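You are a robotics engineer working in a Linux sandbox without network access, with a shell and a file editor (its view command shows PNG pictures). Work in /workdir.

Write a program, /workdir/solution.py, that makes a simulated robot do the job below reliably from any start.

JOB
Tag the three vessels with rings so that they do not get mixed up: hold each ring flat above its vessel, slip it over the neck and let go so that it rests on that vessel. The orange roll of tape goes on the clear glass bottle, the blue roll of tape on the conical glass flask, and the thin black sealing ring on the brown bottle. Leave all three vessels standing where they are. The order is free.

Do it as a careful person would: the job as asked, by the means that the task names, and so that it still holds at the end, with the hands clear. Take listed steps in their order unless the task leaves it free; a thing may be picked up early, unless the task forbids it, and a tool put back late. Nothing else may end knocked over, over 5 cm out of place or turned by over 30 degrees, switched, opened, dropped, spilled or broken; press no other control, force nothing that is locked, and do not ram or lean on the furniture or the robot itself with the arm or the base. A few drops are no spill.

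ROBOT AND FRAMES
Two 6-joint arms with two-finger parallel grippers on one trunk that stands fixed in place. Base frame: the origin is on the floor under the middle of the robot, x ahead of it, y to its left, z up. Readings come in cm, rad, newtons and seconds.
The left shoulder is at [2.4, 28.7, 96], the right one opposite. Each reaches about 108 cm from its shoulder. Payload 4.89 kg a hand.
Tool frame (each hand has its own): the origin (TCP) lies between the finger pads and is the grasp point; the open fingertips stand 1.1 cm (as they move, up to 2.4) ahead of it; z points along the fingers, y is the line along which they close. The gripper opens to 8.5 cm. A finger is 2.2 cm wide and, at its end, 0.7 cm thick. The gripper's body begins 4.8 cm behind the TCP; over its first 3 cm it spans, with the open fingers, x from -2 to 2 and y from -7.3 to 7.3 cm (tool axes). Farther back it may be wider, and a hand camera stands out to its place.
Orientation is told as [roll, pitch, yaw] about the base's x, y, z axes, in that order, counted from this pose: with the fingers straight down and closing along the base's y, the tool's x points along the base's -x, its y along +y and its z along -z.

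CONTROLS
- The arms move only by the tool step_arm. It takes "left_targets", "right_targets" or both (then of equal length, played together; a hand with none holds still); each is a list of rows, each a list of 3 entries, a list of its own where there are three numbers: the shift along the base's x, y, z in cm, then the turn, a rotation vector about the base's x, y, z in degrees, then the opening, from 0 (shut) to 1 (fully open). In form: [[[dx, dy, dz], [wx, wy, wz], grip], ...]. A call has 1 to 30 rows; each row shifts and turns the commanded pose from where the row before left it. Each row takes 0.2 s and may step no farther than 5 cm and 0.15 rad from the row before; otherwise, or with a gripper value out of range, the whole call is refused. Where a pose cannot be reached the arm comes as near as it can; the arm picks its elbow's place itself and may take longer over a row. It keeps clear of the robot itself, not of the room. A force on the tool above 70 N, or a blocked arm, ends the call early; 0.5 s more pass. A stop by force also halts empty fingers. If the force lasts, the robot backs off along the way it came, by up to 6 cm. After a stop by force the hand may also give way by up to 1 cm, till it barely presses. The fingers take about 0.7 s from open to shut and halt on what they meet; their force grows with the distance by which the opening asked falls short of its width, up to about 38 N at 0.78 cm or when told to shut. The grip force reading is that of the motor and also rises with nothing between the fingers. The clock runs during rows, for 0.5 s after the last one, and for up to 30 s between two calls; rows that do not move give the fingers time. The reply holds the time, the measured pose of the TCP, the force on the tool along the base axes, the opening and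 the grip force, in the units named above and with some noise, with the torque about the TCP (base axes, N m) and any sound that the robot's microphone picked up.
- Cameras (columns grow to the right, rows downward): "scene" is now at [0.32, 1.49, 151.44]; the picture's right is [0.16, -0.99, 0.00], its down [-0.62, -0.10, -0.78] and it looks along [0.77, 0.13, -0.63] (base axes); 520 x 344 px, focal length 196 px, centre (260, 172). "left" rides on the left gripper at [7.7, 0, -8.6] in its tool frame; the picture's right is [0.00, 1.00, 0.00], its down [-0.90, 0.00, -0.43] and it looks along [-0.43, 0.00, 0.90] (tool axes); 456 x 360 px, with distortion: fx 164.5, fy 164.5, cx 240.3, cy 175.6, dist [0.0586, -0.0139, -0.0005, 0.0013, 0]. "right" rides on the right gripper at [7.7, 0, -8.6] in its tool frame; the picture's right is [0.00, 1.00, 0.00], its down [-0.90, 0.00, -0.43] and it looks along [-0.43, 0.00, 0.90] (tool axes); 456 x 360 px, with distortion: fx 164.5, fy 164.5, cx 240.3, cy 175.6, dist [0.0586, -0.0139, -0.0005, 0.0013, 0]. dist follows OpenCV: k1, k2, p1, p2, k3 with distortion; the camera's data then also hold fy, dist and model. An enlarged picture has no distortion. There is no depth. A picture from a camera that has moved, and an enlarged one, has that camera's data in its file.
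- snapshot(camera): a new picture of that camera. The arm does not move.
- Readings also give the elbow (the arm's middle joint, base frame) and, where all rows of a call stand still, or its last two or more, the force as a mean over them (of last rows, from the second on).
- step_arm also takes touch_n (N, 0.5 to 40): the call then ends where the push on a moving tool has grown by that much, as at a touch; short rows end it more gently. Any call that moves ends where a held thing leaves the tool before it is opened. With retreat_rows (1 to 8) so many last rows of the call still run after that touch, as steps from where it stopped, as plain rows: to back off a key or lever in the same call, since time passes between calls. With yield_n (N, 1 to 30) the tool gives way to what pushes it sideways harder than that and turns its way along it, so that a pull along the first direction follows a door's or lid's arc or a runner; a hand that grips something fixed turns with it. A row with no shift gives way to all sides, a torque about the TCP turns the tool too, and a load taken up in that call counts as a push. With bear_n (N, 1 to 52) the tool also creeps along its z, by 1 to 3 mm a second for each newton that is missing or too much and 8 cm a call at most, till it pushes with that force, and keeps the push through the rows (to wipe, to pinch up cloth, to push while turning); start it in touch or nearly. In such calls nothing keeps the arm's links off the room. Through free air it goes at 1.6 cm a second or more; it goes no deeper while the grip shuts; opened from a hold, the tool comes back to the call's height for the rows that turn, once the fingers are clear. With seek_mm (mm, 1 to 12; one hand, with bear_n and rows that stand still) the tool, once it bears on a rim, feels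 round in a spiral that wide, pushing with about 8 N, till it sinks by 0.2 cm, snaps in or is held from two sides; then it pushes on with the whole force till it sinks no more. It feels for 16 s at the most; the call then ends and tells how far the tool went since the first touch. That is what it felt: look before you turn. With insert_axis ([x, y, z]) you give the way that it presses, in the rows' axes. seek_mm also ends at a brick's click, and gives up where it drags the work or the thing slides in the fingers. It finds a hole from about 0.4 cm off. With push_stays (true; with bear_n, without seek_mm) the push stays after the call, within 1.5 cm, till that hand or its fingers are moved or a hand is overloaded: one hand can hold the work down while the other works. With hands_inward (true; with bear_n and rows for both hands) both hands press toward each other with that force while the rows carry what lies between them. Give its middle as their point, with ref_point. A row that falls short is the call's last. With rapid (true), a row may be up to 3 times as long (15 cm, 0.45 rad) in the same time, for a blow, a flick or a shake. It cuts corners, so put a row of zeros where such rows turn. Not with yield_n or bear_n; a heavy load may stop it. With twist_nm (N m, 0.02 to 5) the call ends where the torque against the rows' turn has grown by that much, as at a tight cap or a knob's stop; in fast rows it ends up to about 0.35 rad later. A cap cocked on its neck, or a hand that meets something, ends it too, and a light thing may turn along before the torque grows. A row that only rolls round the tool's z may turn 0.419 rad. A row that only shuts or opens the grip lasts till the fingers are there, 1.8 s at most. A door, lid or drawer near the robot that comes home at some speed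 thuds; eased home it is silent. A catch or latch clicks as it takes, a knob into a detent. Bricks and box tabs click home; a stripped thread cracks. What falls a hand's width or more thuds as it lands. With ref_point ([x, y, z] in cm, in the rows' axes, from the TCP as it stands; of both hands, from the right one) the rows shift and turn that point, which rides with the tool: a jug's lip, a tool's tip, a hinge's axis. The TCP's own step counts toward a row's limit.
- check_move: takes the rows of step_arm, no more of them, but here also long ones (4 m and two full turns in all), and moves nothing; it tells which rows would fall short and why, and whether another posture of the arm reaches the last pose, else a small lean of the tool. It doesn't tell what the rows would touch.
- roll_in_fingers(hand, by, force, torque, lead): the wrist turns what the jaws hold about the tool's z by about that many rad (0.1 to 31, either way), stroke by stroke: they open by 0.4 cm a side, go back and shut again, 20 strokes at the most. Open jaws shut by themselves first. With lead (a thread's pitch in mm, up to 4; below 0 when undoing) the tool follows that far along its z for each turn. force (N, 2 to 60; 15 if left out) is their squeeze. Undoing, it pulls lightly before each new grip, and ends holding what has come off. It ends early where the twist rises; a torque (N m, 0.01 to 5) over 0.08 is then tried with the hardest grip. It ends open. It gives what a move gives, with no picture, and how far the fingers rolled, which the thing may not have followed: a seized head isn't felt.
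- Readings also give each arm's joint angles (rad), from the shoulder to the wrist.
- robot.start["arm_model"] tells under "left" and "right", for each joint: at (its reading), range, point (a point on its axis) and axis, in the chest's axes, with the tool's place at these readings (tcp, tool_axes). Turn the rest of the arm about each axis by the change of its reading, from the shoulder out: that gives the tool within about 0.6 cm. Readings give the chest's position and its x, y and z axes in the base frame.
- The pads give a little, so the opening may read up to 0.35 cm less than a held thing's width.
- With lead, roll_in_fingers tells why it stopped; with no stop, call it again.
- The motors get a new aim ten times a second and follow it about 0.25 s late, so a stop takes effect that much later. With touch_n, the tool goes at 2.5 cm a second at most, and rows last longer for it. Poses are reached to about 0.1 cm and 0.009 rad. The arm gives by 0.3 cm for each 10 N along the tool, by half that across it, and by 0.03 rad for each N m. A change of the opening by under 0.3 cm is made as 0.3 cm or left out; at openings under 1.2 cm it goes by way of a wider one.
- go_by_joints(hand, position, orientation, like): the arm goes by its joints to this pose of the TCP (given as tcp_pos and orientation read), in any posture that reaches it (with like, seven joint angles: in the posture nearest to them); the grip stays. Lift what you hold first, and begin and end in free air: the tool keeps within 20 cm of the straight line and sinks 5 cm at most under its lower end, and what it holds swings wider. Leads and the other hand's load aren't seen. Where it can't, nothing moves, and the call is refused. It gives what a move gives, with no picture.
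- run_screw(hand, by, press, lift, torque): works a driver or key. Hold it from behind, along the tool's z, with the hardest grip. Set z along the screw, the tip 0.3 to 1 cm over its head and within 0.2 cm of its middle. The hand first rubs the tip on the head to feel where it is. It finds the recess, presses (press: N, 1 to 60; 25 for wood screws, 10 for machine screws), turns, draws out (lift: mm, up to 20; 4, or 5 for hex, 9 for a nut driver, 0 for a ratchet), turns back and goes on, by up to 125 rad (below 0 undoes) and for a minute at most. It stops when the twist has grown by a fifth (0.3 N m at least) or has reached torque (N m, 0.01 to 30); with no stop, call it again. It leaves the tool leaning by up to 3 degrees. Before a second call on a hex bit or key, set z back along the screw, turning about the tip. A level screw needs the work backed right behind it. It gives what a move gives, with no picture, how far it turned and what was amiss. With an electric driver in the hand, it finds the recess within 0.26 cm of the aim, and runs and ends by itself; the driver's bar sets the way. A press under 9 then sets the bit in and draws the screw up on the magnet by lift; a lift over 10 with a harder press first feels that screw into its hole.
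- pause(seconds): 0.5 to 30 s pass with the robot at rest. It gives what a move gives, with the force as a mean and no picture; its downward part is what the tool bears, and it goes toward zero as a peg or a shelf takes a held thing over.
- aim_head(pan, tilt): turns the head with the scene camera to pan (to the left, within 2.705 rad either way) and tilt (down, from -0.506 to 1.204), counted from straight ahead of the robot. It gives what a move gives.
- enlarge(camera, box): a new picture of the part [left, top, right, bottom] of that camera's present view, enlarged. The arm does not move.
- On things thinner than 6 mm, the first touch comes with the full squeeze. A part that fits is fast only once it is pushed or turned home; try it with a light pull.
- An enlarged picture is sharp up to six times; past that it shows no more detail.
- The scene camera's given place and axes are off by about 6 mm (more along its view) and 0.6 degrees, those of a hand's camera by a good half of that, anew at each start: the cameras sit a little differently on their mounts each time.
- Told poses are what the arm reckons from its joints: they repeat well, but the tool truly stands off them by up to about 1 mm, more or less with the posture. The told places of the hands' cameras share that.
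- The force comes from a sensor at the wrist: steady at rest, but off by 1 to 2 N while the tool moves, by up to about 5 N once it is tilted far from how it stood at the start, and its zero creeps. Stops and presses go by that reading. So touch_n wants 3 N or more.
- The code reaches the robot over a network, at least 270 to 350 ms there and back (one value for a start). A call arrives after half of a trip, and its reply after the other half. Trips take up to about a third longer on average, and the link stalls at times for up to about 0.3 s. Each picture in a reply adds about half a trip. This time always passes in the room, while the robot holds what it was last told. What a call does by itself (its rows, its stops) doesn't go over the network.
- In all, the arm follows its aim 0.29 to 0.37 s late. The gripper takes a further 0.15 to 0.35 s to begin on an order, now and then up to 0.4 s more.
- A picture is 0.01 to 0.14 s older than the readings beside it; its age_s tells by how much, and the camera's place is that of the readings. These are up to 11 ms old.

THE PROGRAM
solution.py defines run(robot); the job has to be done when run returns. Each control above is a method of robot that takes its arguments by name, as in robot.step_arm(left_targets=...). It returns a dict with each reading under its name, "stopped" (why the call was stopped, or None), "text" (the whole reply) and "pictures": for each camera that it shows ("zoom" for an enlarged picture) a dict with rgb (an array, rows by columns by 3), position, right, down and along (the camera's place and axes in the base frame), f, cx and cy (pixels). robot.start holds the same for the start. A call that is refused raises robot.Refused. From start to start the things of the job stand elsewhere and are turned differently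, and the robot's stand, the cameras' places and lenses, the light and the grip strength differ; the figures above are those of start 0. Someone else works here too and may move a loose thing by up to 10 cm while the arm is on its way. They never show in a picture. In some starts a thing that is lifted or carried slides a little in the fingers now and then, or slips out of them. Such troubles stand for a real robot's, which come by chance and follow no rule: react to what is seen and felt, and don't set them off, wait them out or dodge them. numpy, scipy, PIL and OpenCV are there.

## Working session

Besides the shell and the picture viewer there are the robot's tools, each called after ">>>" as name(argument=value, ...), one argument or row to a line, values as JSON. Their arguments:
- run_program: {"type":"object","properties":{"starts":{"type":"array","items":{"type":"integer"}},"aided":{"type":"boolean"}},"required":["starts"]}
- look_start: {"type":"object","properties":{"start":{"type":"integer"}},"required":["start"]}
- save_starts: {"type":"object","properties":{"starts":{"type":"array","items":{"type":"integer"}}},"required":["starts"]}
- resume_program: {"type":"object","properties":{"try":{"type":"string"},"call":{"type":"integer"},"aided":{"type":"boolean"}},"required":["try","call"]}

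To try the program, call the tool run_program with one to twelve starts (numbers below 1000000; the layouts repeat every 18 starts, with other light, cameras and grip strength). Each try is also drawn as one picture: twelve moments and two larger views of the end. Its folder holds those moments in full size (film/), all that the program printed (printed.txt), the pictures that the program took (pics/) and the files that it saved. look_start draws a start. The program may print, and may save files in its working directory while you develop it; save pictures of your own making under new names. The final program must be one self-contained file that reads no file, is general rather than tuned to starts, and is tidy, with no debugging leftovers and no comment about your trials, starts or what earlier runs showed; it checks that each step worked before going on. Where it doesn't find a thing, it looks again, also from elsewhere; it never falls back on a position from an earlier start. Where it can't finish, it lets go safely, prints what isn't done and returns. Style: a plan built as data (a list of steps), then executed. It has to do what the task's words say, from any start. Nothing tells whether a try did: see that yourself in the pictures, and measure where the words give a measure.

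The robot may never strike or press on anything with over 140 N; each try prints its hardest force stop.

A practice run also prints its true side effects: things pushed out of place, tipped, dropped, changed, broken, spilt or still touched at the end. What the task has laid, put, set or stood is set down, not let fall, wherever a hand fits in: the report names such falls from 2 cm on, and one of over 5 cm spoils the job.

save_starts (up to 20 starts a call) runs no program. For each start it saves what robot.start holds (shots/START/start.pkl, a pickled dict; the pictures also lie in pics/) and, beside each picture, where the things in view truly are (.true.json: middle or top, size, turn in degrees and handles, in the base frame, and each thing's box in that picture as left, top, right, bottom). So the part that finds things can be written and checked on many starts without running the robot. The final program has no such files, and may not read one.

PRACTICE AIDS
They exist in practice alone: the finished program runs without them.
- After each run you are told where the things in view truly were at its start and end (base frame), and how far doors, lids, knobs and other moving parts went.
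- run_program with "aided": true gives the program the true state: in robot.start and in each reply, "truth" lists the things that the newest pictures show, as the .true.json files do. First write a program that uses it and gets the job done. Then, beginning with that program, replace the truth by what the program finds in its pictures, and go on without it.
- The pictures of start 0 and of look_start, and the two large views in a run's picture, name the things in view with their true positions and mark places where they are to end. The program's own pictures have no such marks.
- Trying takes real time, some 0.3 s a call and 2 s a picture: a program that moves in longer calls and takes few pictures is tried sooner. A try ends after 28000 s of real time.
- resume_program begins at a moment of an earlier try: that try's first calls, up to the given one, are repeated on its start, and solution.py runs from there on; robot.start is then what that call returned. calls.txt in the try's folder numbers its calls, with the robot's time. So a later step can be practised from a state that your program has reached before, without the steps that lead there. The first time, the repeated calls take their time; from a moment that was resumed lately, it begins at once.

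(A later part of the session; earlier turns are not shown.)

```bash
cd /workdir && ls && cat mk.sh && cat p1_things.py && cat p2_vision.py
```

```text
base.py
core.py
data
det.py
dev.py
e_survey.py
e_thread.py
exp_head.py
fine.py
hook.py
kin.py
lib0.py
lib1.py
m2.py
mk.sh
mont.py
p1_things.py
p2_vision.py
p3_arm.py
p4_job.py
pics
prof.py
prof2.py
projv.py
runs
shots
show.py
solution.py
start0
t_det.py
t_det2.py
t_det3.py
tally.py
tr.py
cat p1_things.py p2_vision.py p3_arm.py p4_job.py > core.py
cat core.py hook.py > solution.py
"""Slip each of three rings over the neck of its vessel.

The hand works leaning, with its camera on top, so that the camera looks straight down through
the ring that it holds and sees the ring and the vessel's lip in the same picture.
Lengths are in cm, angles in degrees, forces in newtons, all in the base frame.
"""
from collections import namedtuple

import cv2
import numpy as np
from scipy import ndimage
from scipy.spatial.transform import Rotation

UP = np.array([0.0, 0.0, 1.0])
BENCH = 90.0                                  # height of the bench top
AREA = ((44.0, -58.0), (102.0, 58.0))         # the part of the bench that is searched
CARRY = BENCH + 19.0                          # a carried ring's underside clears every vessel
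LEAN = 40.0                                   # puts the hand camera above the held ring
FULL_GAP = 8.5

# ---------------------------------------------------------------- the things

# A mark is a level circle on a thing, at height z with radius r, as it shows in a channel of a
# picture: a "rise" or "fall" going outwards, a dark "line", or dark spots on both "flanks".
Mark = namedtuple("Mark", "channel kind z r contrast blur")
Ring = namedtuple("Ring", "name radius hole height width lift marks")
Vessel = namedtuple("Vessel", "name height seat outline marks")

ORANGE_TAPE = Ring("orange tape", 3.39, 1.99, 1.9, 6.5, 0.3, (
    Mark("warm", "rise", 1.9, 1.99, 0.03, 0.25), Mark("warm", "fall", 1.9, 3.39, 0.03, 0.25)))
BLUE_TAPE = Ring("blue tape", 3.39, 1.99, 1.9, 6.5, 0.3, (
    Mark("warm", "fall", 1.9, 1.99, 0.03, 0.25), Mark("warm", "rise", 1.9, 3.39, 0.03, 0.25)))
SEALING_RING = Ring("sealing ring", 2.9, 1.98, 0.7, 5.2, 0.08, (
    Mark("grey", "rise", 0.4, 2.92, 0.1, 0.2), Mark("grey", "fall", 0.6, 2.38, 0.1, 0.2)))

# The outline is a stack of cylinders (radius, top); the seat is where its ring comes to rest.
CLEAR_BOTTLE = Vessel("clear bottle", 16.8, 13.2, ((3.9, 12.5), (1.9, 16.8)), (
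    Mark("grey", "line", 16.8, 1.7, 0.02, 0.15), Mark("grey", "rise", 0.2, 3.6, 0.01, 0.3),
    Mark("grey", "flanks", 13.0, 1.6, 0.4, 0.25), Mark("grey", "flanks", 14.0, 1.35, 0.4, 0.25),
    Mark("grey", "flanks", 16.5, 1.65, 0.2, 0.15), Mark("grey", "flanks", 7.0, 3.8, 0.08, 0.12)))
FLASK = Vessel("conical flask", 14.5, 9.9, ((4.2, 4.0), (3.2, 8.0), (1.9, 14.5)), (
    Mark("grey", "line", 14.4, 1.75, 0.01, 0.15), Mark("grey", "rise", 0.2, 4.05, 0.01, 0.25)))
BROWN_BOTTLE = Vessel("brown bottle", 14.5, 11.7, ((3.4, 10.5), (2.5, 12.0), (1.3, 14.5)), (
    Mark("grey", "rise", 14.5, 1.3, 0.05, 0.2), Mark("grey", "rise", 9.0, 3.4, 0.1, 0.3),
    Mark("grey", "rise", 0.3, 3.4, 0.05, 0.3)))

PAIRS = ((BLUE_TAPE, FLASK), (ORANGE_TAPE, CLEAR_BOTTLE), (SEALING_RING, BROWN_BOTTLE))


class Setback(Exception):
    """A step did not work out; the ring has to be taken up afresh."""


def unit(vector):
    return vector / np.linalg.norm(vector)


def at(xy, z):
    return np.array([xy[0], xy[1], z], float)


def apart(a, b):
    return float(np.hypot(a[0] - b[0], a[1] - b[1]))


def rotation(axis, degrees):
    return Rotation.from_rotvec(np.radians(degrees) * unit(axis)).as_matrix()


# ---------------------------------------------------------------- seeing

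CELL = 0.15                                   # grid of the search maps
SIGN = {"rise": 1.0, "fall": -1.0}


class View:
    """A picture with its camera."""

    def __init__(self, picture):
        self.picture = picture
        self.eye = np.array(picture["position"], float)
        self.axes = np.array([picture["right"], picture["down"], picture["along"]], float).T
        rgb = np.asarray(picture["rgb"], np.float32)
        self.size = np.array(rgb.shape[1::-1])
        self.channels = {"grey": np.log(rgb.mean(2) + 15),
                         "warm": (rgb[..., 0] - rgb[..., 2]) / (rgb.sum(2) + 30)}

    def pixels(self, points):
        local = (np.asarray(points) - self.eye) @ self.axes
        depth = np.maximum(local[..., 2], 1e-3)
        x, y = local[..., 0] / depth, local[..., 1] / depth
        if self.picture.get("dist") is not None:
            k1, k2, p1, p2, k3 = self.picture["dist"]
            rr = np.minimum(x * x + y * y, 4.0)
            k = 1 + rr * (k1 + rr * (k2 + rr * k3))
            x, y = (x * k + 2 * p1 * x * y + p2 * (rr + 2 * x * x),
                    y * k + p1 * (rr + 2 * y * y) + 2 * p2 * x * y)
        f = self.picture["f"]
        return np.stack([self.picture["cx"] + f * x,
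                         self.picture["cy"] + self.picture.get("fy", f) * y], -1)

    def sample(self, channel, points):
        """The channel at a two-dimensional array of points, and which of them are in view."""
        pixels = self.pixels(points).astype(np.float32)
        values = cv2.remap(self.channels[channel], pixels, None, cv2.INTER_CUBIC,
                           borderMode=cv2.BORDER_REPLICATE)
        return values, ((pixels > 1) & (pixels < self.size - 2)).all(-1)

    def level(self, channel, xy, z):
        return self.sample(channel, np.dstack([xy, np.full(xy.shape[:2], z)]))

    def box_round(self, points):
        """The box to enlarge so that it shows these points."""
        pixels = self.pixels(points)
        low, high = np.clip([pixels.min(0), pixels.max(0)], 0, self.size)
        span = self.size * np.clip(((high - low) / self.size).max(), 1 / 6, 1)
        corner = np.clip((low + high - span) / 2, 0, self.size - span)
        return [int(v) for v in (*corner, *(corner + span))]


def grid(low, high, cell):
    axes = [np.arange(a, b + cell / 2, cell) for a, b in zip(low, high)]
    return np.stack(np.meshgrid(*axes, indexing="ij"), -1)


def corners(low, high):
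    return np.stack(np.meshgrid(*zip(low, high)), -1).reshape(-1, 3)


def widen(scores, radius):
    size = 2 * int(radius / CELL) + 1
    return cv2.dilate(scores, cv2.getStructuringElement(cv2.MORPH_ELLIPSE, (size, size)))


def mark_scores(view, mark, xy, base):
    """For each cell of xy, how much of the mark shows (up to 1) if the thing stands there."""
    image, seen = view.level(mark.channel, xy, base + mark.z)
    image = cv2.GaussianBlur(image, (0, 0), mark.blur / CELL)
    if mark.kind == "flanks":
        ray = xy - view.eye[:2]
        ray /= np.linalg.norm(ray, axis=-1, keepdims=True) + 1e-6
        cells = np.dstack(np.indices(image.shape)[::-1])

        def aside(distance):
            where = (cells + ray * (1, -1) * distance / CELL).astype(np.float32)
            return cv2.remap(image, where, None, cv2.INTER_LINEAR, borderMode=cv2.BORDER_REPLICATE)

        gap = 4 * mark.blur
        dips = [np.minimum(aside(r - gap), aside(r + gap)) - aside(r) for r in (mark.r, -mark.r)]
        return np.tanh(np.minimum(*dips) / mark.contrast) * seen

    reach = (int(mark.r / CELL) + 3) * CELL
    x, y = np.moveaxis(grid((-reach, -reach), (reach, reach), CELL), -1, 0)
    band = np.exp(-((np.hypot(x, y) - mark.r) / CELL) ** 2)
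    angle = np.arctan2(y, x)
    spacing = CELL / mark.blur
    gx, gy = np.gradient(image, spacing)
    if mark.kind == "line":
        xx, cross = np.gradient(gx, spacing)
        yy = np.gradient(gy, spacing, axis=1)
        split = np.hypot(xx - yy, 2 * cross) + 1e-9
        across, along = (xx + yy + split) / 2, (xx + yy - split) / 2
        gain = np.maximum(across, 0) / np.sqrt(across ** 2 + along ** 2 + mark.contrast ** 2) / split
        parts = ((gain * (xx - yy), np.cos(2 * angle)), (gain * 2 * cross, np.sin(2 * angle)))
    else:
        gain = SIGN[mark.kind] / np.sqrt(gx ** 2 + gy ** 2 + mark.contrast ** 2)
        parts = ((gain * gx, np.cos(angle)), (gain * gy, np.sin(angle)))
    return sum(cv2.filter2D(np.float32(field * seen), -1, np.float32(band * wave / band.sum()),
                            borderType=cv2.BORDER_CONSTANT) for field, wave in parts)


def locate(marks, cameras, area, base=BENCH):
    """Where in the area the marks show best, and how well.

    Each camera is (views, slack), where slack is how far off that camera may put a thing.
    """
    xy = grid(np.subtract(area[0], 4), np.add(area[1], 4), CELL)
    maps = [np.mean([widen(np.max([mark_scores(view, mark, xy, base) for view in views], 0), 0.3)
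                     for mark in marks], 0) for views, _ in cameras]
    joint = np.mean([widen(scores, slack) for scores, (_, slack) in zip(maps, cameras)], 0)
    joint[((xy < area[0]) | (xy > area[1])).any(-1)] = -1
    peak = np.unravel_index(cv2.GaussianBlur(joint, (0, 0), 2).argmax(), joint.shape)
    distance = np.linalg.norm(xy - xy[peak], axis=-1)
    places, weights = [], []
    for scores, (_, slack) in zip(maps, cameras):
        near = np.where(distance < slack + 0.5, cv2.GaussianBlur(scores, (0, 0), 2), -1)
        places.append(xy[np.unravel_index(near.argmax(), near.shape)])
        weights.append(max(near.max(), 0.01) ** 3 / slack ** 2)
    return np.average(places, 0, weights), float(joint[peak])


def match_circles(view, channel, circles, guess, z, reach, scales, cell=0.04):
    """Centre and scale at which concentric circles (radius, kind) fit best on the level z."""
    half = (int(max(r for r, _ in circles) * max(scales) / cell) + 5) * cell
    margin = int(reach / cell) * cell
    radius = np.linalg.norm(grid((-half, -half), (half, half), cell), axis=-1)
    xy = guess[:2] + grid((-half - margin,) * 2, (half + margin,) * 2, cell)
    image = cv2.GaussianBlur(view.level(channel, xy, z)[0], (0, 0), 0.8)
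    fits = []
    for scale in scales:
        template = 0
        for r, kind in circles:
            t = (radius - r * scale) / (1.5 * cell)
            shape = t * t - 1 if kind == "line" else SIGN[kind] * t
            shape = shape * np.exp(-t * t / 2) / np.maximum(radius, cell)
            template = template + (shape - shape.mean()) / abs(shape).sum()
        scores = cv2.matchTemplate(image, np.float32(template), cv2.TM_CCORR)
        index = np.unravel_index(scores.argmax(), scores.shape)
        fits.append((scores[index], guess[:2] - margin + cell * np.array(index), scale))
    return max(fits, key=lambda fit: fit[0])[1:]


def trace_circle(view, channel, kind, centre, z, radius, spans=(0.1, 0.06)):
    """Refine a circle along rays; also tells what share of the rays agree with it."""
    angle = np.linspace(0, 2 * np.pi, 120, endpoint=False)
    rays = np.c_[np.cos(angle), np.sin(angle)]
    offsets = np.arange(-0.25, 0.25, 0.005)
    for span in spans:
        profile = view.level(channel, centre + rays[:, None] * (radius + offsets)[:, None], z)[0]
        if kind == "line":
            strength = ndimage.gaussian_filter1d(profile, 8, order=2)
        else:
            strength = SIGN[kind] * ndimage.gaussian_filter1d(profile, 4, order=1)
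        found = offsets[np.where(abs(offsets) <= span, strength, -np.inf).argmax(1)]
        terms = np.c_[rays, np.ones(len(rays))]
        weights = np.ones(len(rays))
        for _ in range(12):
            change = np.linalg.lstsq(terms * weights[:, None], found * weights, rcond=None)[0]
            misfit = abs(found - terms @ change)
            weights = 1 / (1 + (misfit / max(0.012, 1.5 * np.median(misfit))) ** 2)
        centre, radius = centre + change[:2], radius + change[2]
    return centre, radius, float(np.mean(misfit < 0.04))


def measure_ring(view, ring, guess, reach):
    """The middle of a ring's underside and its axis, seen from close above; None if not there."""
    edge = ring.marks[0]
    z = guess[2] + edge.z
    circles = [(mark.r, mark.kind) for mark in ring.marks]
    centre, scale = match_circles(view, edge.channel, circles, guess, z, reach,
                                  np.arange(0.88, 1.15, 0.015))
    centre, radius, share = trace_circle(view, edge.channel, edge.kind, centre, z, edge.r * scale)
    if share < 0.55:
        return None
    face = view.eye + (at(centre, z) - view.eye) * edge.r / radius
    under = face - edge.z * UP
    if ring.height < 1:
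        return under, UP
    centre, _ = match_circles(view, "grey", [(ring.hole, "fall")], under, under[2], 0.6, [1.0], 0.02)
    centre, radius, share = trace_circle(view, "grey", "fall", centre, under[2], ring.hole, (0.06, 0.05))
    if share < 0.45 or abs(radius - ring.hole) > 0.06:
        return None
    under = at(centre, under[2])
    return under, unit(face - under)


def measure_top(view, vessel, guess):
    """The middle of a vessel's top, seen through the ring above it; None if it does not show."""
    z = BENCH + vessel.height
    r, kind = {FLASK: (1.58, "line"), CLEAR_BOTTLE: (1.76, "line"), BROWN_BOTTLE: (1.3, "fall")}[vessel]
    centre, scale = match_circles(view, "grey", [(r, kind)], guess, z, 0.8, np.arange(0.96, 1.05, 0.02), 0.03)
    centre, radius, share = trace_circle(view, "grey", kind, centre, z, r * scale)
    return centre if share > 0.5 else None


def camera_shift(view, tcp, axes, gap):
    """How far a hand camera sits from its told place (tool axes), by the open fingers' outline."""
    run = np.linspace(0.15, 0.85, 8)[:, None]
    points, outwards = [], []
    for side in (1, -1):
        y, z = side * gap / 2, fingertip(gap)
        outline = np.array([(1.1, y + side * 0.6, z), (1.1, y, z), (-1.1, y, z), (-1.1, y, z - 3)])
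        for start, end, out in zip(outline, outline[1:], ((0, 0, 1), (0, -side, 0), (0, -side, 0))):
            points.append(start + run * (end - start))
            outwards.append(np.tile(out, (len(run), 1)))
    points, outwards = np.vstack(points), 0.08 * np.vstack(outwards)
    shift = np.zeros(3)
    for cell in (0.1, 0.02):
        trials = shift + grid((-9 * cell,) * 3, (9 * cell,) * 3, cell).reshape(-1, 1, 3)
        outer, inner = (view.sample("grey", tcp + (points + step - trials) @ axes.T)[0]
                        for step in (outwards, -outwards))
        scores = np.tanh(outer - inner).mean(1)
        shift = trials[scores.argmax(), 0]
    return shift, float(scores.max())
```

```bash
cd /workdir && cat p3_arm.py && cat p4_job.py
```

```text
# ---------------------------------------------------------------- an arm

# The hand as balls (x, y, z, radius) in the tool frame, with the fingers open.
HAND = np.array(
    [(0, side * y, z, r) for side in (1, -1) for y, z, r in (
        (4.9, 0, 1.3), (5, -1.7, 1.4), (5.5, -3.6, 1.9), (5.6, -6, 2.2), (5.3, -8, 2.2), (2.3, -6.5, 2.2))]
    + [(0, 0, z, 4.1) for z in (-10, -13, -16, -19, -22, -26)]
    + [(8.6, 0, -9.6, 2.1), (5.5, 0, -11.2, 1.3), (-4, 0, -9.8, 2.6)], float)

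# A stance is the hand's lean from upright and its turn from the plane of the arm. The last joint
# has its stops at a turn of 0 and 360, so any two stances are joined by the turns between them.
Stance = namedtuple("Stance", "turn lean")


def fingertip(gap):
    """How far the fingertips stand ahead of the TCP at this opening."""
    return float(np.sqrt(5.75 ** 2 - (gap / 2 - 0.55) ** 2)) - 3.3


def tool_axes(heading, lean):
    """Tool axes with the camera on the heading's side and the fingers leaning towards it."""
    ahead = np.array([np.cos(np.radians(heading)), np.sin(np.radians(heading)), 0.0])
    sine, cosine = np.sin(np.radians(lean)), np.cos(np.radians(lean))
    return np.array([cosine * ahead + sine * UP, (ahead[1], -ahead[0], 0.0), sine * ahead - cosine * UP]).T


def nip_point(ring, lean):
    """Where, in the tool frame, the middle of a ring's underside is when it is taken off the bench."""
    axes = tool_axes(0, lean)
    tips = (1.1 * np.cos(np.radians(lean)) * lean / LEAN, 0, ring.lift + 1.1 * abs(axes[2, 0]))
    return np.array([0, 0, fingertip(ring.width)]) - axes.T @ tips


class Arm:
    """One arm, steered by its nip: the point of the tool where a held ring has its underside."""

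    def __init__(self, robot, side):
        self.robot, self.side = robot, side
        self.take(robot.start)
        model, chest = robot.start["arm_model"][side], np.array(robot.start["chest position"])
        joints, normal = np.array(model["point"]) + chest, np.array(model["axis"][1])
        tcp, along = np.array(model["tcp"]) + chest, np.array(model["tool_axes"])[:, 2]
        self.base = joints[0]
        self.upper, self.fore = (np.linalg.norm(np.cross(joints[j] - joints[i], normal))
                                 for i, j in ((0, 3), (3, 4)))
        self.hand = (tcp - joints[5]) @ along
        wrist = tcp - self.hand * along
        self.link = np.linalg.norm(wrist - joints[5])
        self.wrist_offset, self.elbow_offset = (np.array([wrist, joints[3]]) - self.base) @ normal

        self.aim = self.tcp, self.axes
        self.opening = 1.0
        self.nip = nip_point(ORANGE_TAPE, LEAN)
        self.stance = Stance((180 - self.bearing(wrist)) % 360, 0.0)
        self.shift = None
        self.camera = View(robot.start["pictures"][side])
        self.camera.eye, self.camera.axes = (self.camera.eye - self.tcp) @ self.axes, self.axes.T @ self.camera.axes

    def take(self, reply):
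        """Keep the readings of a reply."""
        self.stopped = reply["stopped"]
        self.tcp = np.array(reply[f"{self.side}_tcp_pos"], float)
        self.axes = Rotation.from_euler("xyz", reply[f"{self.side}_orientation"]).as_matrix() * (-1, 1, -1)
        self.gap = reply[f"{self.side}_finger_gap"]
        self.upward_force = reply[f"{self.side}_force"][2]

    def place(self):
        return self.tcp + self.axes @ self.nip

    def bearing(self, wrist):
        x, y = (wrist - self.base)[:2]
        return np.degrees(np.arctan2(y, x) - np.arcsin(np.clip(self.wrist_offset / np.hypot(x, y), -1, 1)))

    def axes_for(self, point, stance):
        heading = self.bearing(point) + stance.turn
        for _ in range(8):
            wrist = point - (self.hand + 2) * tool_axes(heading, stance.lean)[:, 2]
            heading = (heading + 2 * (self.bearing(wrist) + stance.turn)) / 3
        return tool_axes(heading, stance.lean)

    def posture(self, tcp, axes):
        """The reach that is left over at this pose (below 0: none), and the arm as balls."""
        wrist = tcp - self.hand * axes[:, 2]
        bearing = np.radians(self.bearing(wrist))
        ahead = np.array([np.cos(bearing), np.sin(bearing), 0.0])
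        normal = np.array([-ahead[1], ahead[0], 0.0])
        link = unit(np.cross(axes[:, 2], normal))
        knuckle = wrist - self.link * link
        out, high = (knuckle - self.base) @ ahead, knuckle[2] - self.base[2]
        span = np.hypot(out, high)
        rise = np.arctan2(high, out) + np.arccos(np.clip(
            (self.upper ** 2 + span ** 2 - self.fore ** 2) / (2 * self.upper * span), -1, 1))
        elbow = self.base + self.upper * (np.cos(rise) * ahead + np.sin(rise) * UP) + self.elbow_offset * normal
        end = knuckle + (self.elbow_offset - self.wrist_offset) * normal
        balls = np.vstack([
            np.c_[tcp + HAND[:, :3] @ axes.T, HAND[:, 3]],
            np.linspace((*wrist, 4.2), (*(knuckle - 2 * link), 4.2), 5),
            np.linspace((*knuckle, 4.3), (*(end - 2 * np.sign(self.wrist_offset) * normal), 4.3), 5),
            np.linspace((*elbow, 5.5), (*end, 4.2), 12)])
        spare = self.upper + self.fore - span
        return (spare if -link @ axes[:, 0] > np.cos(2.97) else -1.0), balls

    def follow(self, poses, step=4.5, **options):
        """Take the nip through poses (point, axes). False if the arm was stopped or fell short."""
        rows = []
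        for point, axes in poses:
            tcp = point - axes @ self.nip
            shift = tcp - self.aim[0]
            turn = Rotation.from_matrix(axes @ self.aim[1].T).as_rotvec(degrees=True)
            count = int(max(np.linalg.norm(shift) / step, np.linalg.norm(turn) / 8) + 0.999) or 1
            rows += [[(shift / count).tolist(), (turn / count).tolist(), self.opening]] * count
            self.aim = tcp, axes
        for first in range(0, len(rows), 30):
            self.send(rows[first:first + 30], **options)
            if self.stopped:
                break
        arrived = not self.stopped and np.linalg.norm(self.tcp - self.aim[0]) < 1
        if not arrived:
            self.aim = self.tcp, self.axes
        return arrived

    def send(self, rows, **options):
        self.take(self.robot.step_arm(**{f"{self.side}_targets": rows}, **options))

    def go(self, point, axes=None, **options):
        return self.follow([(point, self.aim[1] if axes is None else axes)], **options)

    def aimed(self):
        return self.aim[0] + self.aim[1] @ self.nip

    def sweep(self, stops):
        """The poses on the way through stops (point, stance)."""
        poses, here = [], np.r_[self.aimed(), self.stance]
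        for point, stance in stops:
            there = np.r_[point, stance]
            count = int(max(np.linalg.norm((there - here)[:3]) / 3.5, np.hypot(*(there - here)[3:]) / 6.5)) + 1
            poses += [(way[:3], self.axes_for(way[:3], Stance(*way[3:])))
                      for way in np.linspace(here, there, count + 1)[1:]]
            here = there
        return poses

    def travel(self, point, stance):
        """Go there above the vessels. The hand turns its back only near the arm's base, upright."""
        stops = [(point, stance)]
        if (stance.turn - 180) * (self.stance.turn - 180) < 0:
            berth = np.array([54.0, 0.85 * self.base[1], CARRY + 12])
            stops[:0] = [(berth, Stance(turn, 0.0)) for turn in (self.stance.turn, stance.turn)]
        arrived = self.follow(self.sweep(stops))
        tcp, axes = self.aim
        heading = np.degrees(np.arctan2(axes[0, 1], -axes[1, 1]))
        self.stance = Stance((heading - self.bearing(tcp - self.hand * axes[:, 2])) % 360,
                             np.degrees(np.arcsin(axes[2, 0])))
        return arrived

    def grip(self, gap):
        self.opening = float(np.clip(gap / FULL_GAP, 0, 1))
        self.send([[[0, 0, 0], [0, 0, 0], self.opening]] * 2)

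    def look(self, points):
        """A view from the hand camera, enlarged to these points. It also brings the pose up to date."""
        shift = np.zeros(3) if self.shift is None else self.shift
        box = self.camera.box_round((points - self.tcp) @ self.axes - shift)
        view = View(self.robot.enlarge(camera=self.side, box=box)["pictures"]["zoom"])
        self.axes = Rotation.from_matrix(view.axes @ self.camera.axes.T).as_matrix()
        self.tcp = view.eye - self.axes @ self.camera.eye
        view.eye = view.eye + self.axes @ shift
        return view


# ---------------------------------------------------------------- choosing the way

ROOMY = 3.0                                   # more clearance than this counts for nothing
TIGHT = 1.2                                   # with less, the ring is first moved to a freer spot
TURNS = (np.arange(15.0, 126.0, 10.0), np.arange(235.0, 346.0, 10.0))
Way = namedtuple("Way", "room arm start end")


def clearance(arm, point, axes, nip, cylinders, back):
    """The least room between the arm and the cylinders (x, y, radius, top) with the nip there."""
    tcp = point - axes @ nip
    spare, balls = arm.posture(tcp, axes)
    if min(spare, arm.posture(tcp + (CARRY - point[2]) * UP, axes)[0]) < 1.5:
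        return -np.inf
    beside = np.linalg.norm(balls[:, None, :2] - cylinders[:, :2], axis=-1) - cylinders[:, 2]
    above = balls[:, 2:3] - cylinders[:, 3]
    gaps = np.where((beside > 0) & (above > 0), np.hypot(beside, above), np.maximum(beside, above))
    body = balls[12:]
    return min((gaps - balls[:, 3:]).min(), (back - balls[:, 0] - balls[:, 3]).min() + ROOMY,
               (body[:, 2] - body[:, 3]).min() - BENCH)


# ---------------------------------------------------------------- the job

class Job:
    def __init__(self, robot):
        self.robot = robot
        self.arms = [Arm(robot, side) for side in ("left", "right")]
        self.places = {}                      # where each thing was last seen
        self.tagged = set()                   # the rings that were last seen on their vessels
        self.arm = self.way = None
        self.held = None                      # the ring in the hand, and its axis in the tool frame
        self.ring_axis = None
        self.top = None

    # ---- looking over the bench

    def watch(self, arm, x=45.0, y=43.0, z=140.0, lean=46.0):
        side = np.sign(arm.base[1])
        point = np.array([x, side * y, z])
        heading = np.degrees(np.arctan2(-point[1], np.mean(AREA, 0)[0] - x))
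        wrist = point - (arm.hand + 2) * tool_axes(heading, lean)[:, 2]
        if apart(arm.aimed(), point) > 1:
            arm.travel(point, Stance((heading - arm.bearing(wrist)) % 360, lean))

    def survey(self, *_):
        for arm in self.arms:
            self.watch(arm)
        (near, right), (far, left) = AREA
        halves = [corners((near + 8, a, BENCH), (far - 10, b, CARRY - 2)) for a, b in ((right + 12, 3), (-3, left - 12))]
        self.robot.aim_head(pan=0.0, tilt=0.7)
        wide = View(self.robot.snapshot(camera="scene")["pictures"]["scene"])
        cameras = [([View(self.robot.enlarge(camera="scene", box=wide.box_round(half))["pictures"]["zoom"])
                     for half in halves], 1.8)]
        cameras += [([arm.look(half) for half in halves], 1.0) for arm in self.arms]
        self.cameras = cameras
        for ring, vessel in PAIRS:
            loose = locate(ring.marks, cameras, AREA)
            seated = locate(ring.marks, cameras, AREA, BENCH + vessel.seat)
            own = locate(vessel.marks, cameras, AREA)
            note(ring.name, loose, seated, own)
            if seated[1] > loose[1]:
                self.tagged.add(ring)
                self.places[ring] = self.places[vessel] = seated[0]
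            else:
                self.tagged.discard(ring)
                self.places[ring], self.places[vessel] = loose[0], own[0]

    def obstacles(self, *exempt):
        cylinders = []
        for ring, vessel in PAIRS:
            if vessel not in exempt:
                cylinders += [(*self.places[vessel], r, BENCH + top) for r, top in vessel.outline]
            if ring not in exempt:
                base = BENCH + vessel.seat * (ring in self.tagged)
                cylinders.append((*self.places[ring], ring.radius, base + ring.height))
        return np.array(cylinders)

    def best_stance(self, arm, ring, point, stances, exempt, twists=(0,)):
        """Of these stances, the one with most room at the point: (room, stance)."""
        cylinders = self.obstacles(*exempt)
        back = max(place[0] for place in self.places.values()) + 8
        rated = []
        for stance in stances:
            axes, nip = arm.axes_for(point, stance), nip_point(ring, stance.lean)
            room = min(clearance(arm, point, rotation(UP, twist) @ axes, nip, cylinders, back) for twist in twists)
            awkward = abs(min(stance.turn, 360 - stance.turn) - 40) / 300 + apart(point, arm.base) / 300
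            rated.append((min(room, ROOMY) - awkward, stance))
        return max(rated)

    def choose(self, ring, vessel):
        ways = []
        for arm in self.arms:
            for turns in TURNS:
                stances = [Stance(turn, LEAN) for turn in turns]
                start = self.best_stance(arm, ring, at(self.places[ring], BENCH), stances, [ring])
                end = self.best_stance(arm, ring, at(self.places[vessel], BENCH + vessel.seat), stances,
                                       [ring, vessel], (-10, 10))
                ways.append(Way(min(start[0], end[0]) + (start[0] + end[0]) / 100, arm, start[1], end[1]))
        self.way = max(ways, key=lambda way: way.room)
        self.arm = self.way.arm
        note("way", self.way.room, self.arm.side, self.way.start, self.way.end)

    # ---- taking a ring

    def find_near(self, thing, guess, reach, height):
        """Look for a thing near its place with the working hand's camera."""
        half = reach + 5
        view = self.arm.look(corners(at(guess - half, BENCH), at(guess + half, BENCH + height)))
        place, score = locate(thing.marks, [([view], 0.3)], (guess - reach, guess + reach))
        note("near", thing.name, place, score, place - guess)
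        if score < 0.35:
            raise Setback(f"the {thing.name} is no longer where it was")
        return place

    def pick(self, ring, _):
        arm, stance, place = self.arm, self.way.start, self.places[ring]
        arm.nip = nip_point(ring, stance.lean)
        arm.opening = 1.0
        if not arm.travel(at(place, CARRY), stance):
            raise Setback("the arm did not get above the ring")
        for height in (6.0, ring.height + 0.6):
            place = self.find_near(ring, place, 2.5, ring.height)
            if not arm.go(at(place, BENCH + height), touch_n=6):
                raise Setback("the hand met something on its way down")
            if arm.shift is None:
                view = arm.look(arm.tcp + corners((-1.5, -5.5, -1), (1.5, 5.5, 2)) @ arm.axes.T)
                arm.shift, score = camera_shift(view, arm.tcp, arm.axes, FULL_GAP)
                note("shift", arm.shift, score)
        place = self.find_near(ring, place, 1.5, ring.height)
        arm.go(at(place, BENCH + 0.5), step=1, touch_n=4)
        arm.go(at(place, BENCH), step=0.2, touch_n=4)
        self.find_near(ring, place, 1.0, ring.height)
        self.places[ring] = place
        arm.grip(0)
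        self.held = ring
        self.check_grip()
        if not arm.go(at(place, CARRY), step=2):
            raise Setback("the ring was not lifted")

    def check_grip(self):
        if abs(self.arm.gap - self.held.width) > 0.9:
            raise Setback(f"the {self.held.name} is not in the fingers")

    def gauge_ring(self):
        """See how the ring sits in the fingers and make its underside the nip. Returns the view."""
        arm, ring = self.arm, self.held
        self.check_grip()
        middle = arm.place() + ring.height * UP
        view = arm.look(corners(middle - (2.9, 2.9, 0), middle + (2.9, 2.9, 0)))
        seen = measure_ring(view, ring, arm.place(), 1.2)
        if seen is None:
            raise Setback(f"the {ring.name} sits askew in the fingers")
        arm.nip, self.ring_axis = (seen[0] - arm.tcp) @ arm.axes, seen[1] @ arm.axes
        note("gauge", arm.nip, seen[1][:2] * 57.3)
        return view

    def levelled(self, axes):
        """The nearest tool axes at which the held ring is level."""
        return Rotation.align_vectors(UP, axes @ self.ring_axis)[0].as_matrix() @ axes

    # ---- putting it on

    def carry(self, ring, vessel):
        arm, place = self.arm, self.places[vessel]
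        ahead = unit(at(arm.axes_for(at(place, CARRY), self.way.end)[:, 2], 0))
        if not arm.travel(at(place, CARRY) - 10 * ahead, self.way.end):
            raise Setback("the ring was not brought to its vessel")
        self.gauge_ring()
        self.top = self.places[vessel] = self.find_near(vessel, place, 2.5, vessel.height)
        arm.travel(at(self.top, CARRY), self.way.end)

    def centre_over(self, vessel, axes, heights):
        for height in heights:
            self.arm.go(at(self.top, BENCH + vessel.height + height), self.levelled(axes), step=1)
            top = measure_top(self.gauge_ring(), vessel, self.top)
            note("top", top, None if top is None else top - self.top)
            if top is None:
                raise Setback(f"the top of the {vessel.name} does not show through the ring")
            self.top = top

    def bear_and_twist(self, force, degrees, drift=np.zeros(3)):
        arm = self.arm
        arm.send([[(drift / 4).tolist(), [0, 0, degrees / 4], arm.opening]] * 4, bear_n=float(np.clip(force, 1, 12)),
                 insert_axis=[0, 0, -1], ref_point=(arm.axes @ arm.nip).tolist())
        arm.aim = arm.tcp, arm.axes

    def thread(self, ring, vessel):
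        arm, rim = self.arm, BENCH + vessel.height
        square = arm.aim[1]
        for attempt in range(8):
            sense = (-1) ** attempt
            axes = rotation(UP, -7 * sense) @ square
            self.centre_over(vessel, axes, (2.0, 0.8) if attempt == 0 else (0.8,))
            axes = self.levelled(axes)
            if ring is SEALING_RING:
                arm.go(at(self.top, rim - 1.2), axes, step=0.3, touch_n=3)
            else:
                arm.take(self.robot.pause(seconds=0.5))
                bias = arm.upward_force
                low = unit(at(axes[:, 1], 0)) * (-1) ** (attempt // 2)
                tilt = rotation(np.cross(UP, low), DIP)
                arm.follow([(at(self.top, rim + z) + 0.1 * low, tilt @ axes) for z in (0.5, -0.6)], step=0.15, touch_n=3)
                first = arm.place()[2]
                note("touch", first - rim, bias)
                arm.go(arm.aimed() - 0.18 * low)
                for _ in range(3):
                    self.bear_and_twist(bias + 2.5, 5 * sense, -0.03 * low)
                    note("twist", arm.place()[2] - rim)
                    if arm.place()[2] < min(first, rim) - 0.22:
                        break
                arm.go(arm.aimed(), self.levelled(arm.aim[1]))
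                arm.go(at(arm.aimed(), rim - 1.2), step=0.15, touch_n=6)
            note("attempt", attempt, arm.place()[2] - rim)
            if arm.place()[2] < rim - 0.9:
                return
            self.top = arm.place()[:2]
            arm.go(at(self.top, rim + 0.8), step=0.5)
        raise Setback(f"the {ring.name} does not go over the {vessel.name}'s lip")

    def lower(self, ring, vessel):
        arm, seat = self.arm, BENCH + vessel.seat
        for attempt in range(6):
            arm.go(at(arm.aimed(), seat - 1), step=0.25, touch_n=4)
            note("lowered", arm.place()[2] - seat)
            if arm.place()[2] < seat + 0.6:
                return
            self.bear_and_twist(5, 4 * (-1) ** attempt)
        raise Setback(f"the {ring.name} sticks on the {vessel.name}")

    def let_go(self, *_):
        arm = self.arm
        arm.grip(FULL_GAP)
        self.held = None
        arm.go(at(arm.aimed(), CARRY + 1), step=1.5)

    def confirm(self, ring, vessel):
        self.survey()
        if ring not in self.tagged:
            raise Setback(f"the {ring.name} is not on the {vessel.name}")


DIP = 5


def note(*words):
    pass


def run(robot):
    job = Job(robot)
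    job.survey()
    for ring, vessel in PAIRS:
        try:
            for action in (Job.choose, Job.pick, Job.carry, Job.thread, Job.lower, Job.let_go, Job.confirm):
                action(job, ring, vessel)
        except Setback as setback:
            print("setback:", setback)
            return
```

```bash
cd /workdir && cat hook.py && cat e_thread.py && cat tally.py && cat show.py
```

```text
# ======== dev layer
import pickle, traceback
_log = open("log.txt", "w"); _state = {"truth": {}, "t": 0, "n": 0, "pics": []}
_short = {'polyimide tape': 'org', 'blue cleanroom tape': 'blu', 'vacuum centring ring': 'seal', 'di water bottle': 'clr', 'conical flask': 'fla', 'anisole bottle': 'brn'}
def _f(w):
    if isinstance(w, np.ndarray): return "[" + " ".join("%.2f" % v for v in w.ravel()) + "]"
    if isinstance(w, (float, np.floating)): return "%.2f" % w
    if isinstance(w, (tuple, list)): return "(" + " ".join(_f(v) for v in w) + ")"
    return str(w)
def note(*words):
    _log.write("%6.1f N " % _state["t"] + " ".join(_f(w) for w in words) + "\n"); _log.flush()
class _Spy:
    def __init__(s, robot): s.r = robot; s.start = robot.start; s.Refused = robot.Refused; s.seen(robot.start, "start", {})
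    def seen(s, r, name, k):
        _state["t"] = r.get("time", _state["t"]); _state["n"] += 1; ch = []
        for t in r.get("truth", []):
            n = _short.get(t["name"])
            if n:
                v = (*t["centre"], t.get("yaw"), t.get("tilt"))
                if _state["truth"].get(n) != v: ch.append("%s %s" % (n, " ".join("%g" % x for x in v if x is not None)))
                _state["truth"][n] = v
        h = [h for h in ("left", "right") if h + "_targets" in k]
        line = name
        for a in h: line += " %s%d %s %s F%s g%.2f" % (a[0], len(k[a + "_targets"]), r[a + "_tcp_pos"], r[a + "_orientation"], r[a + "_force"], r[a + "_finger_gap"])
        snd = [l for l in r.get("text", "").split("\n") if "sound" in l or "short" in l]
        _log.write("%6.1f C%d %s %s %s %s\n" % (_state["t"], _state["n"] - 1, line, "| " + "; ".join(ch) if ch else "", "STOP " + r["stopped"][:150] if r.get("stopped") else "", snd or "")); _log.flush()
        for p in r.get("pictures", {}).values():
            if name != "start": _state["pics"].append((_state["t"], k.get("camera"), p, dict(_state["truth"]), {q: r[q] for q in r if "tcp" in q or "orient" in q or "gap" in q}))
    def __getattr__(s, name):
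        def call(**k):
            r = getattr(s.r, name)(**k); s.seen(r, name, k); return r
        return call
_run = run
def run(robot):
    try: _run(_Spy(robot))
    finally: pickle.dump(_state["pics"], open("pics.pkl", "wb"))

def rel():
    T=_state["truth"]; return int((T["blu"][3]-T["fla"][3]+7)%15-7)
def bear(arm,force,turn,drift):
    arm.send([[(drift/4).tolist(),(turn/4).tolist(),arm.opening]]*4,bear_n=float(np.clip(force,1,12)),insert_axis=[0,0,-1],ref_point=(arm.axes@arm.nip).tolist()); arm.aim=arm.tcp,arm.axes
def trial(job,vessel,axes,var,sense,side):
    arm=job.arm; rim=job.rim
    job.centre_over(vessel,axes,(0.8,)); axes=job.levelled(axes)
    arm.take(job.robot.pause(seconds=0.5)); bias=arm.upward_force
    big,small,mode=var
    low=unit(at(axes[:,1],0))*side
    hinge=np.cross(UP,low); c=at(job.top,rim); r0=rel(); tr=[]; f0=_state["truth"]["fla"]
    z0=.12
    A=rotation(hinge,big)@axes; B=rotation(hinge,small)@axes
    ok=arm.follow([(c+.25*low+.7*UP,A),(c+.25*low+z0*UP,A),(c-.15*low+z0*UP,A),(c-.15*low-.1*UP,B)],step=.15,touch_n=3)
    tr.append(arm.place()[2]-rim)
    if mode=='twist':
        for _ in range(4):
            bear(arm,bias+2.5,4*sense*UP,-.05*low); tr.append((arm.place()[2]-rim,rel()))
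            if arm.place()[2]<rim-.22: break
    if mode=='roll':
        for k in range(4):
            bear(arm,bias+2.5,4*sense*UP-1.2*hinge,-.05*low); tr.append((arm.place()[2]-rim,rel()))
            if arm.place()[2]<rim-.3: break
    if mode=='peck':
        for k in range(7):
            Z=rotation(UP,2.3*k*sense)
            arm.follow([(c-.15*low+(z0)*UP,Z@A),(c-.15*low+.05*UP,Z@B),(c-.15*low-.4*UP,Z@B)],step=.12,touch_n=3); tr.append((arm.place()[2]-rim,rel()))
            if arm.place()[2]<rim-.22: break
    back=rotation(UP,-2*sense*(mode!='peck'))
    arm.go(at(c,arm.aimed()[2]),job.levelled(back@arm.aim[1]))
    arm.go(at(arm.aimed(),rim-1.0),step=.15,touch_n=5)
    d=arm.place()[2]-rim; w=0
    while -.8<d<-.15 and w<2:
        bear(arm,bias+4,3*sense*(-1)**w*UP,0*UP); arm.go(at(arm.aimed(),rim-1.0),step=.15,touch_n=5); d=arm.place()[2]-rim; w+=1
    f1=_state["truth"]["fla"]
    note("TRIAL",var,"PASS" if d<-.8 else "fail",side,sense,"rel",r0,d,'w',w,tr,'mv',apart(f0,f1),int(f1[3]-f0[3]))
    job.top=arm.place()[:2]
    arm.go(at(arm.aimed(),rim+.8),step=.2)
    if d<-.3: arm.take(job.robot.pause(seconds=1))
VARS=[(10,5,'twist'),(10,8,'twist'),(10,8,'roll'),(10,5,'peck')]
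def _run(robot):
    job=Job(robot); job.survey(); ring,vessel=PAIRS[0]
    for a in(Job.choose,Job.pick,Job.carry): a(job,ring,vessel)
    arm=job.arm; sq=arm.aim[1]; job.centre_over(vessel,sq,(2.,.8)); rim=BENCH+vessel.height
    arm.go(at(job.top,rim-.6)+.3*unit(at(sq[:,1],0)),job.levelled(sq),step=.12,touch_n=3); job.rim=arm.place()[2]; note("RIM",job.rim-rim); arm.go(at(job.top,rim+.8))
    for i in range(6):
        for j,var in enumerate(VARS):
            sense=(-1)**(i+j)
            try: trial(job,vessel,rotation(UP,-sense*(7+(i*5+j*3)%8-4))@sq,var,sense,(-1)**(i//2))
            except Setback as e: note("SETBACK",e); return
import sys,re,collections
C=collections.defaultdict(list)
for d in sys.argv[1:]:
    for l in open(d+'/log.txt'):
        if 'TRIAL' in l: C[re.search(r'TRIAL (\(.*?\))',l)[1]].append((d[-2:],'PASS' in l))
        elif re.search('RIM|SETBACK|way|shift',l): print(d[-7:],l.strip()[:100])
for k,v in C.items(): print(k,sum(p for _,p in v),len(v),{s:''.join('.P'[p] for t,p in v if t==s) for s,_ in v})
import pickle,sys,numpy as np,cv2
def mont(ims,cols,scale=1,out='/tmp/m.png',labels=None):
    ims=[np.asarray(i) for i in ims]; ims=[np.dstack([i]*3) if i.ndim==2 else i for i in ims]
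    ims=[np.clip(i,0,255).astype(np.uint8) for i in ims]
    if scale!=1: ims=[cv2.resize(i,None,fx=scale,fy=scale,interpolation=cv2.INTER_AREA if scale<1 else cv2.INTER_CUBIC) for i in ims]
    h=max(i.shape[0] for i in ims); w=max(i.shape[1] for i in ims); W=np.zeros((h*((len(ims)+cols-1)//cols),w*cols,3),np.uint8)
    for k,i in enumerate(ims):
        i=np.ascontiguousarray(i)
        if labels: cv2.putText(i,str(labels[k]),(2,12),0,.42,(255,0,0),1)
        W[k//cols*h:k//cols*h+i.shape[0],k%cols*w:k%cols*w+i.shape[1]]=i
    cv2.imwrite(out,W[...,::-1])
def survey(s):
    d=pickle.load(open(f'/workdir/data/s{s}.pkl','rb'))
    return {t:c for t,c,_,_ in d},d[-1][2]
```

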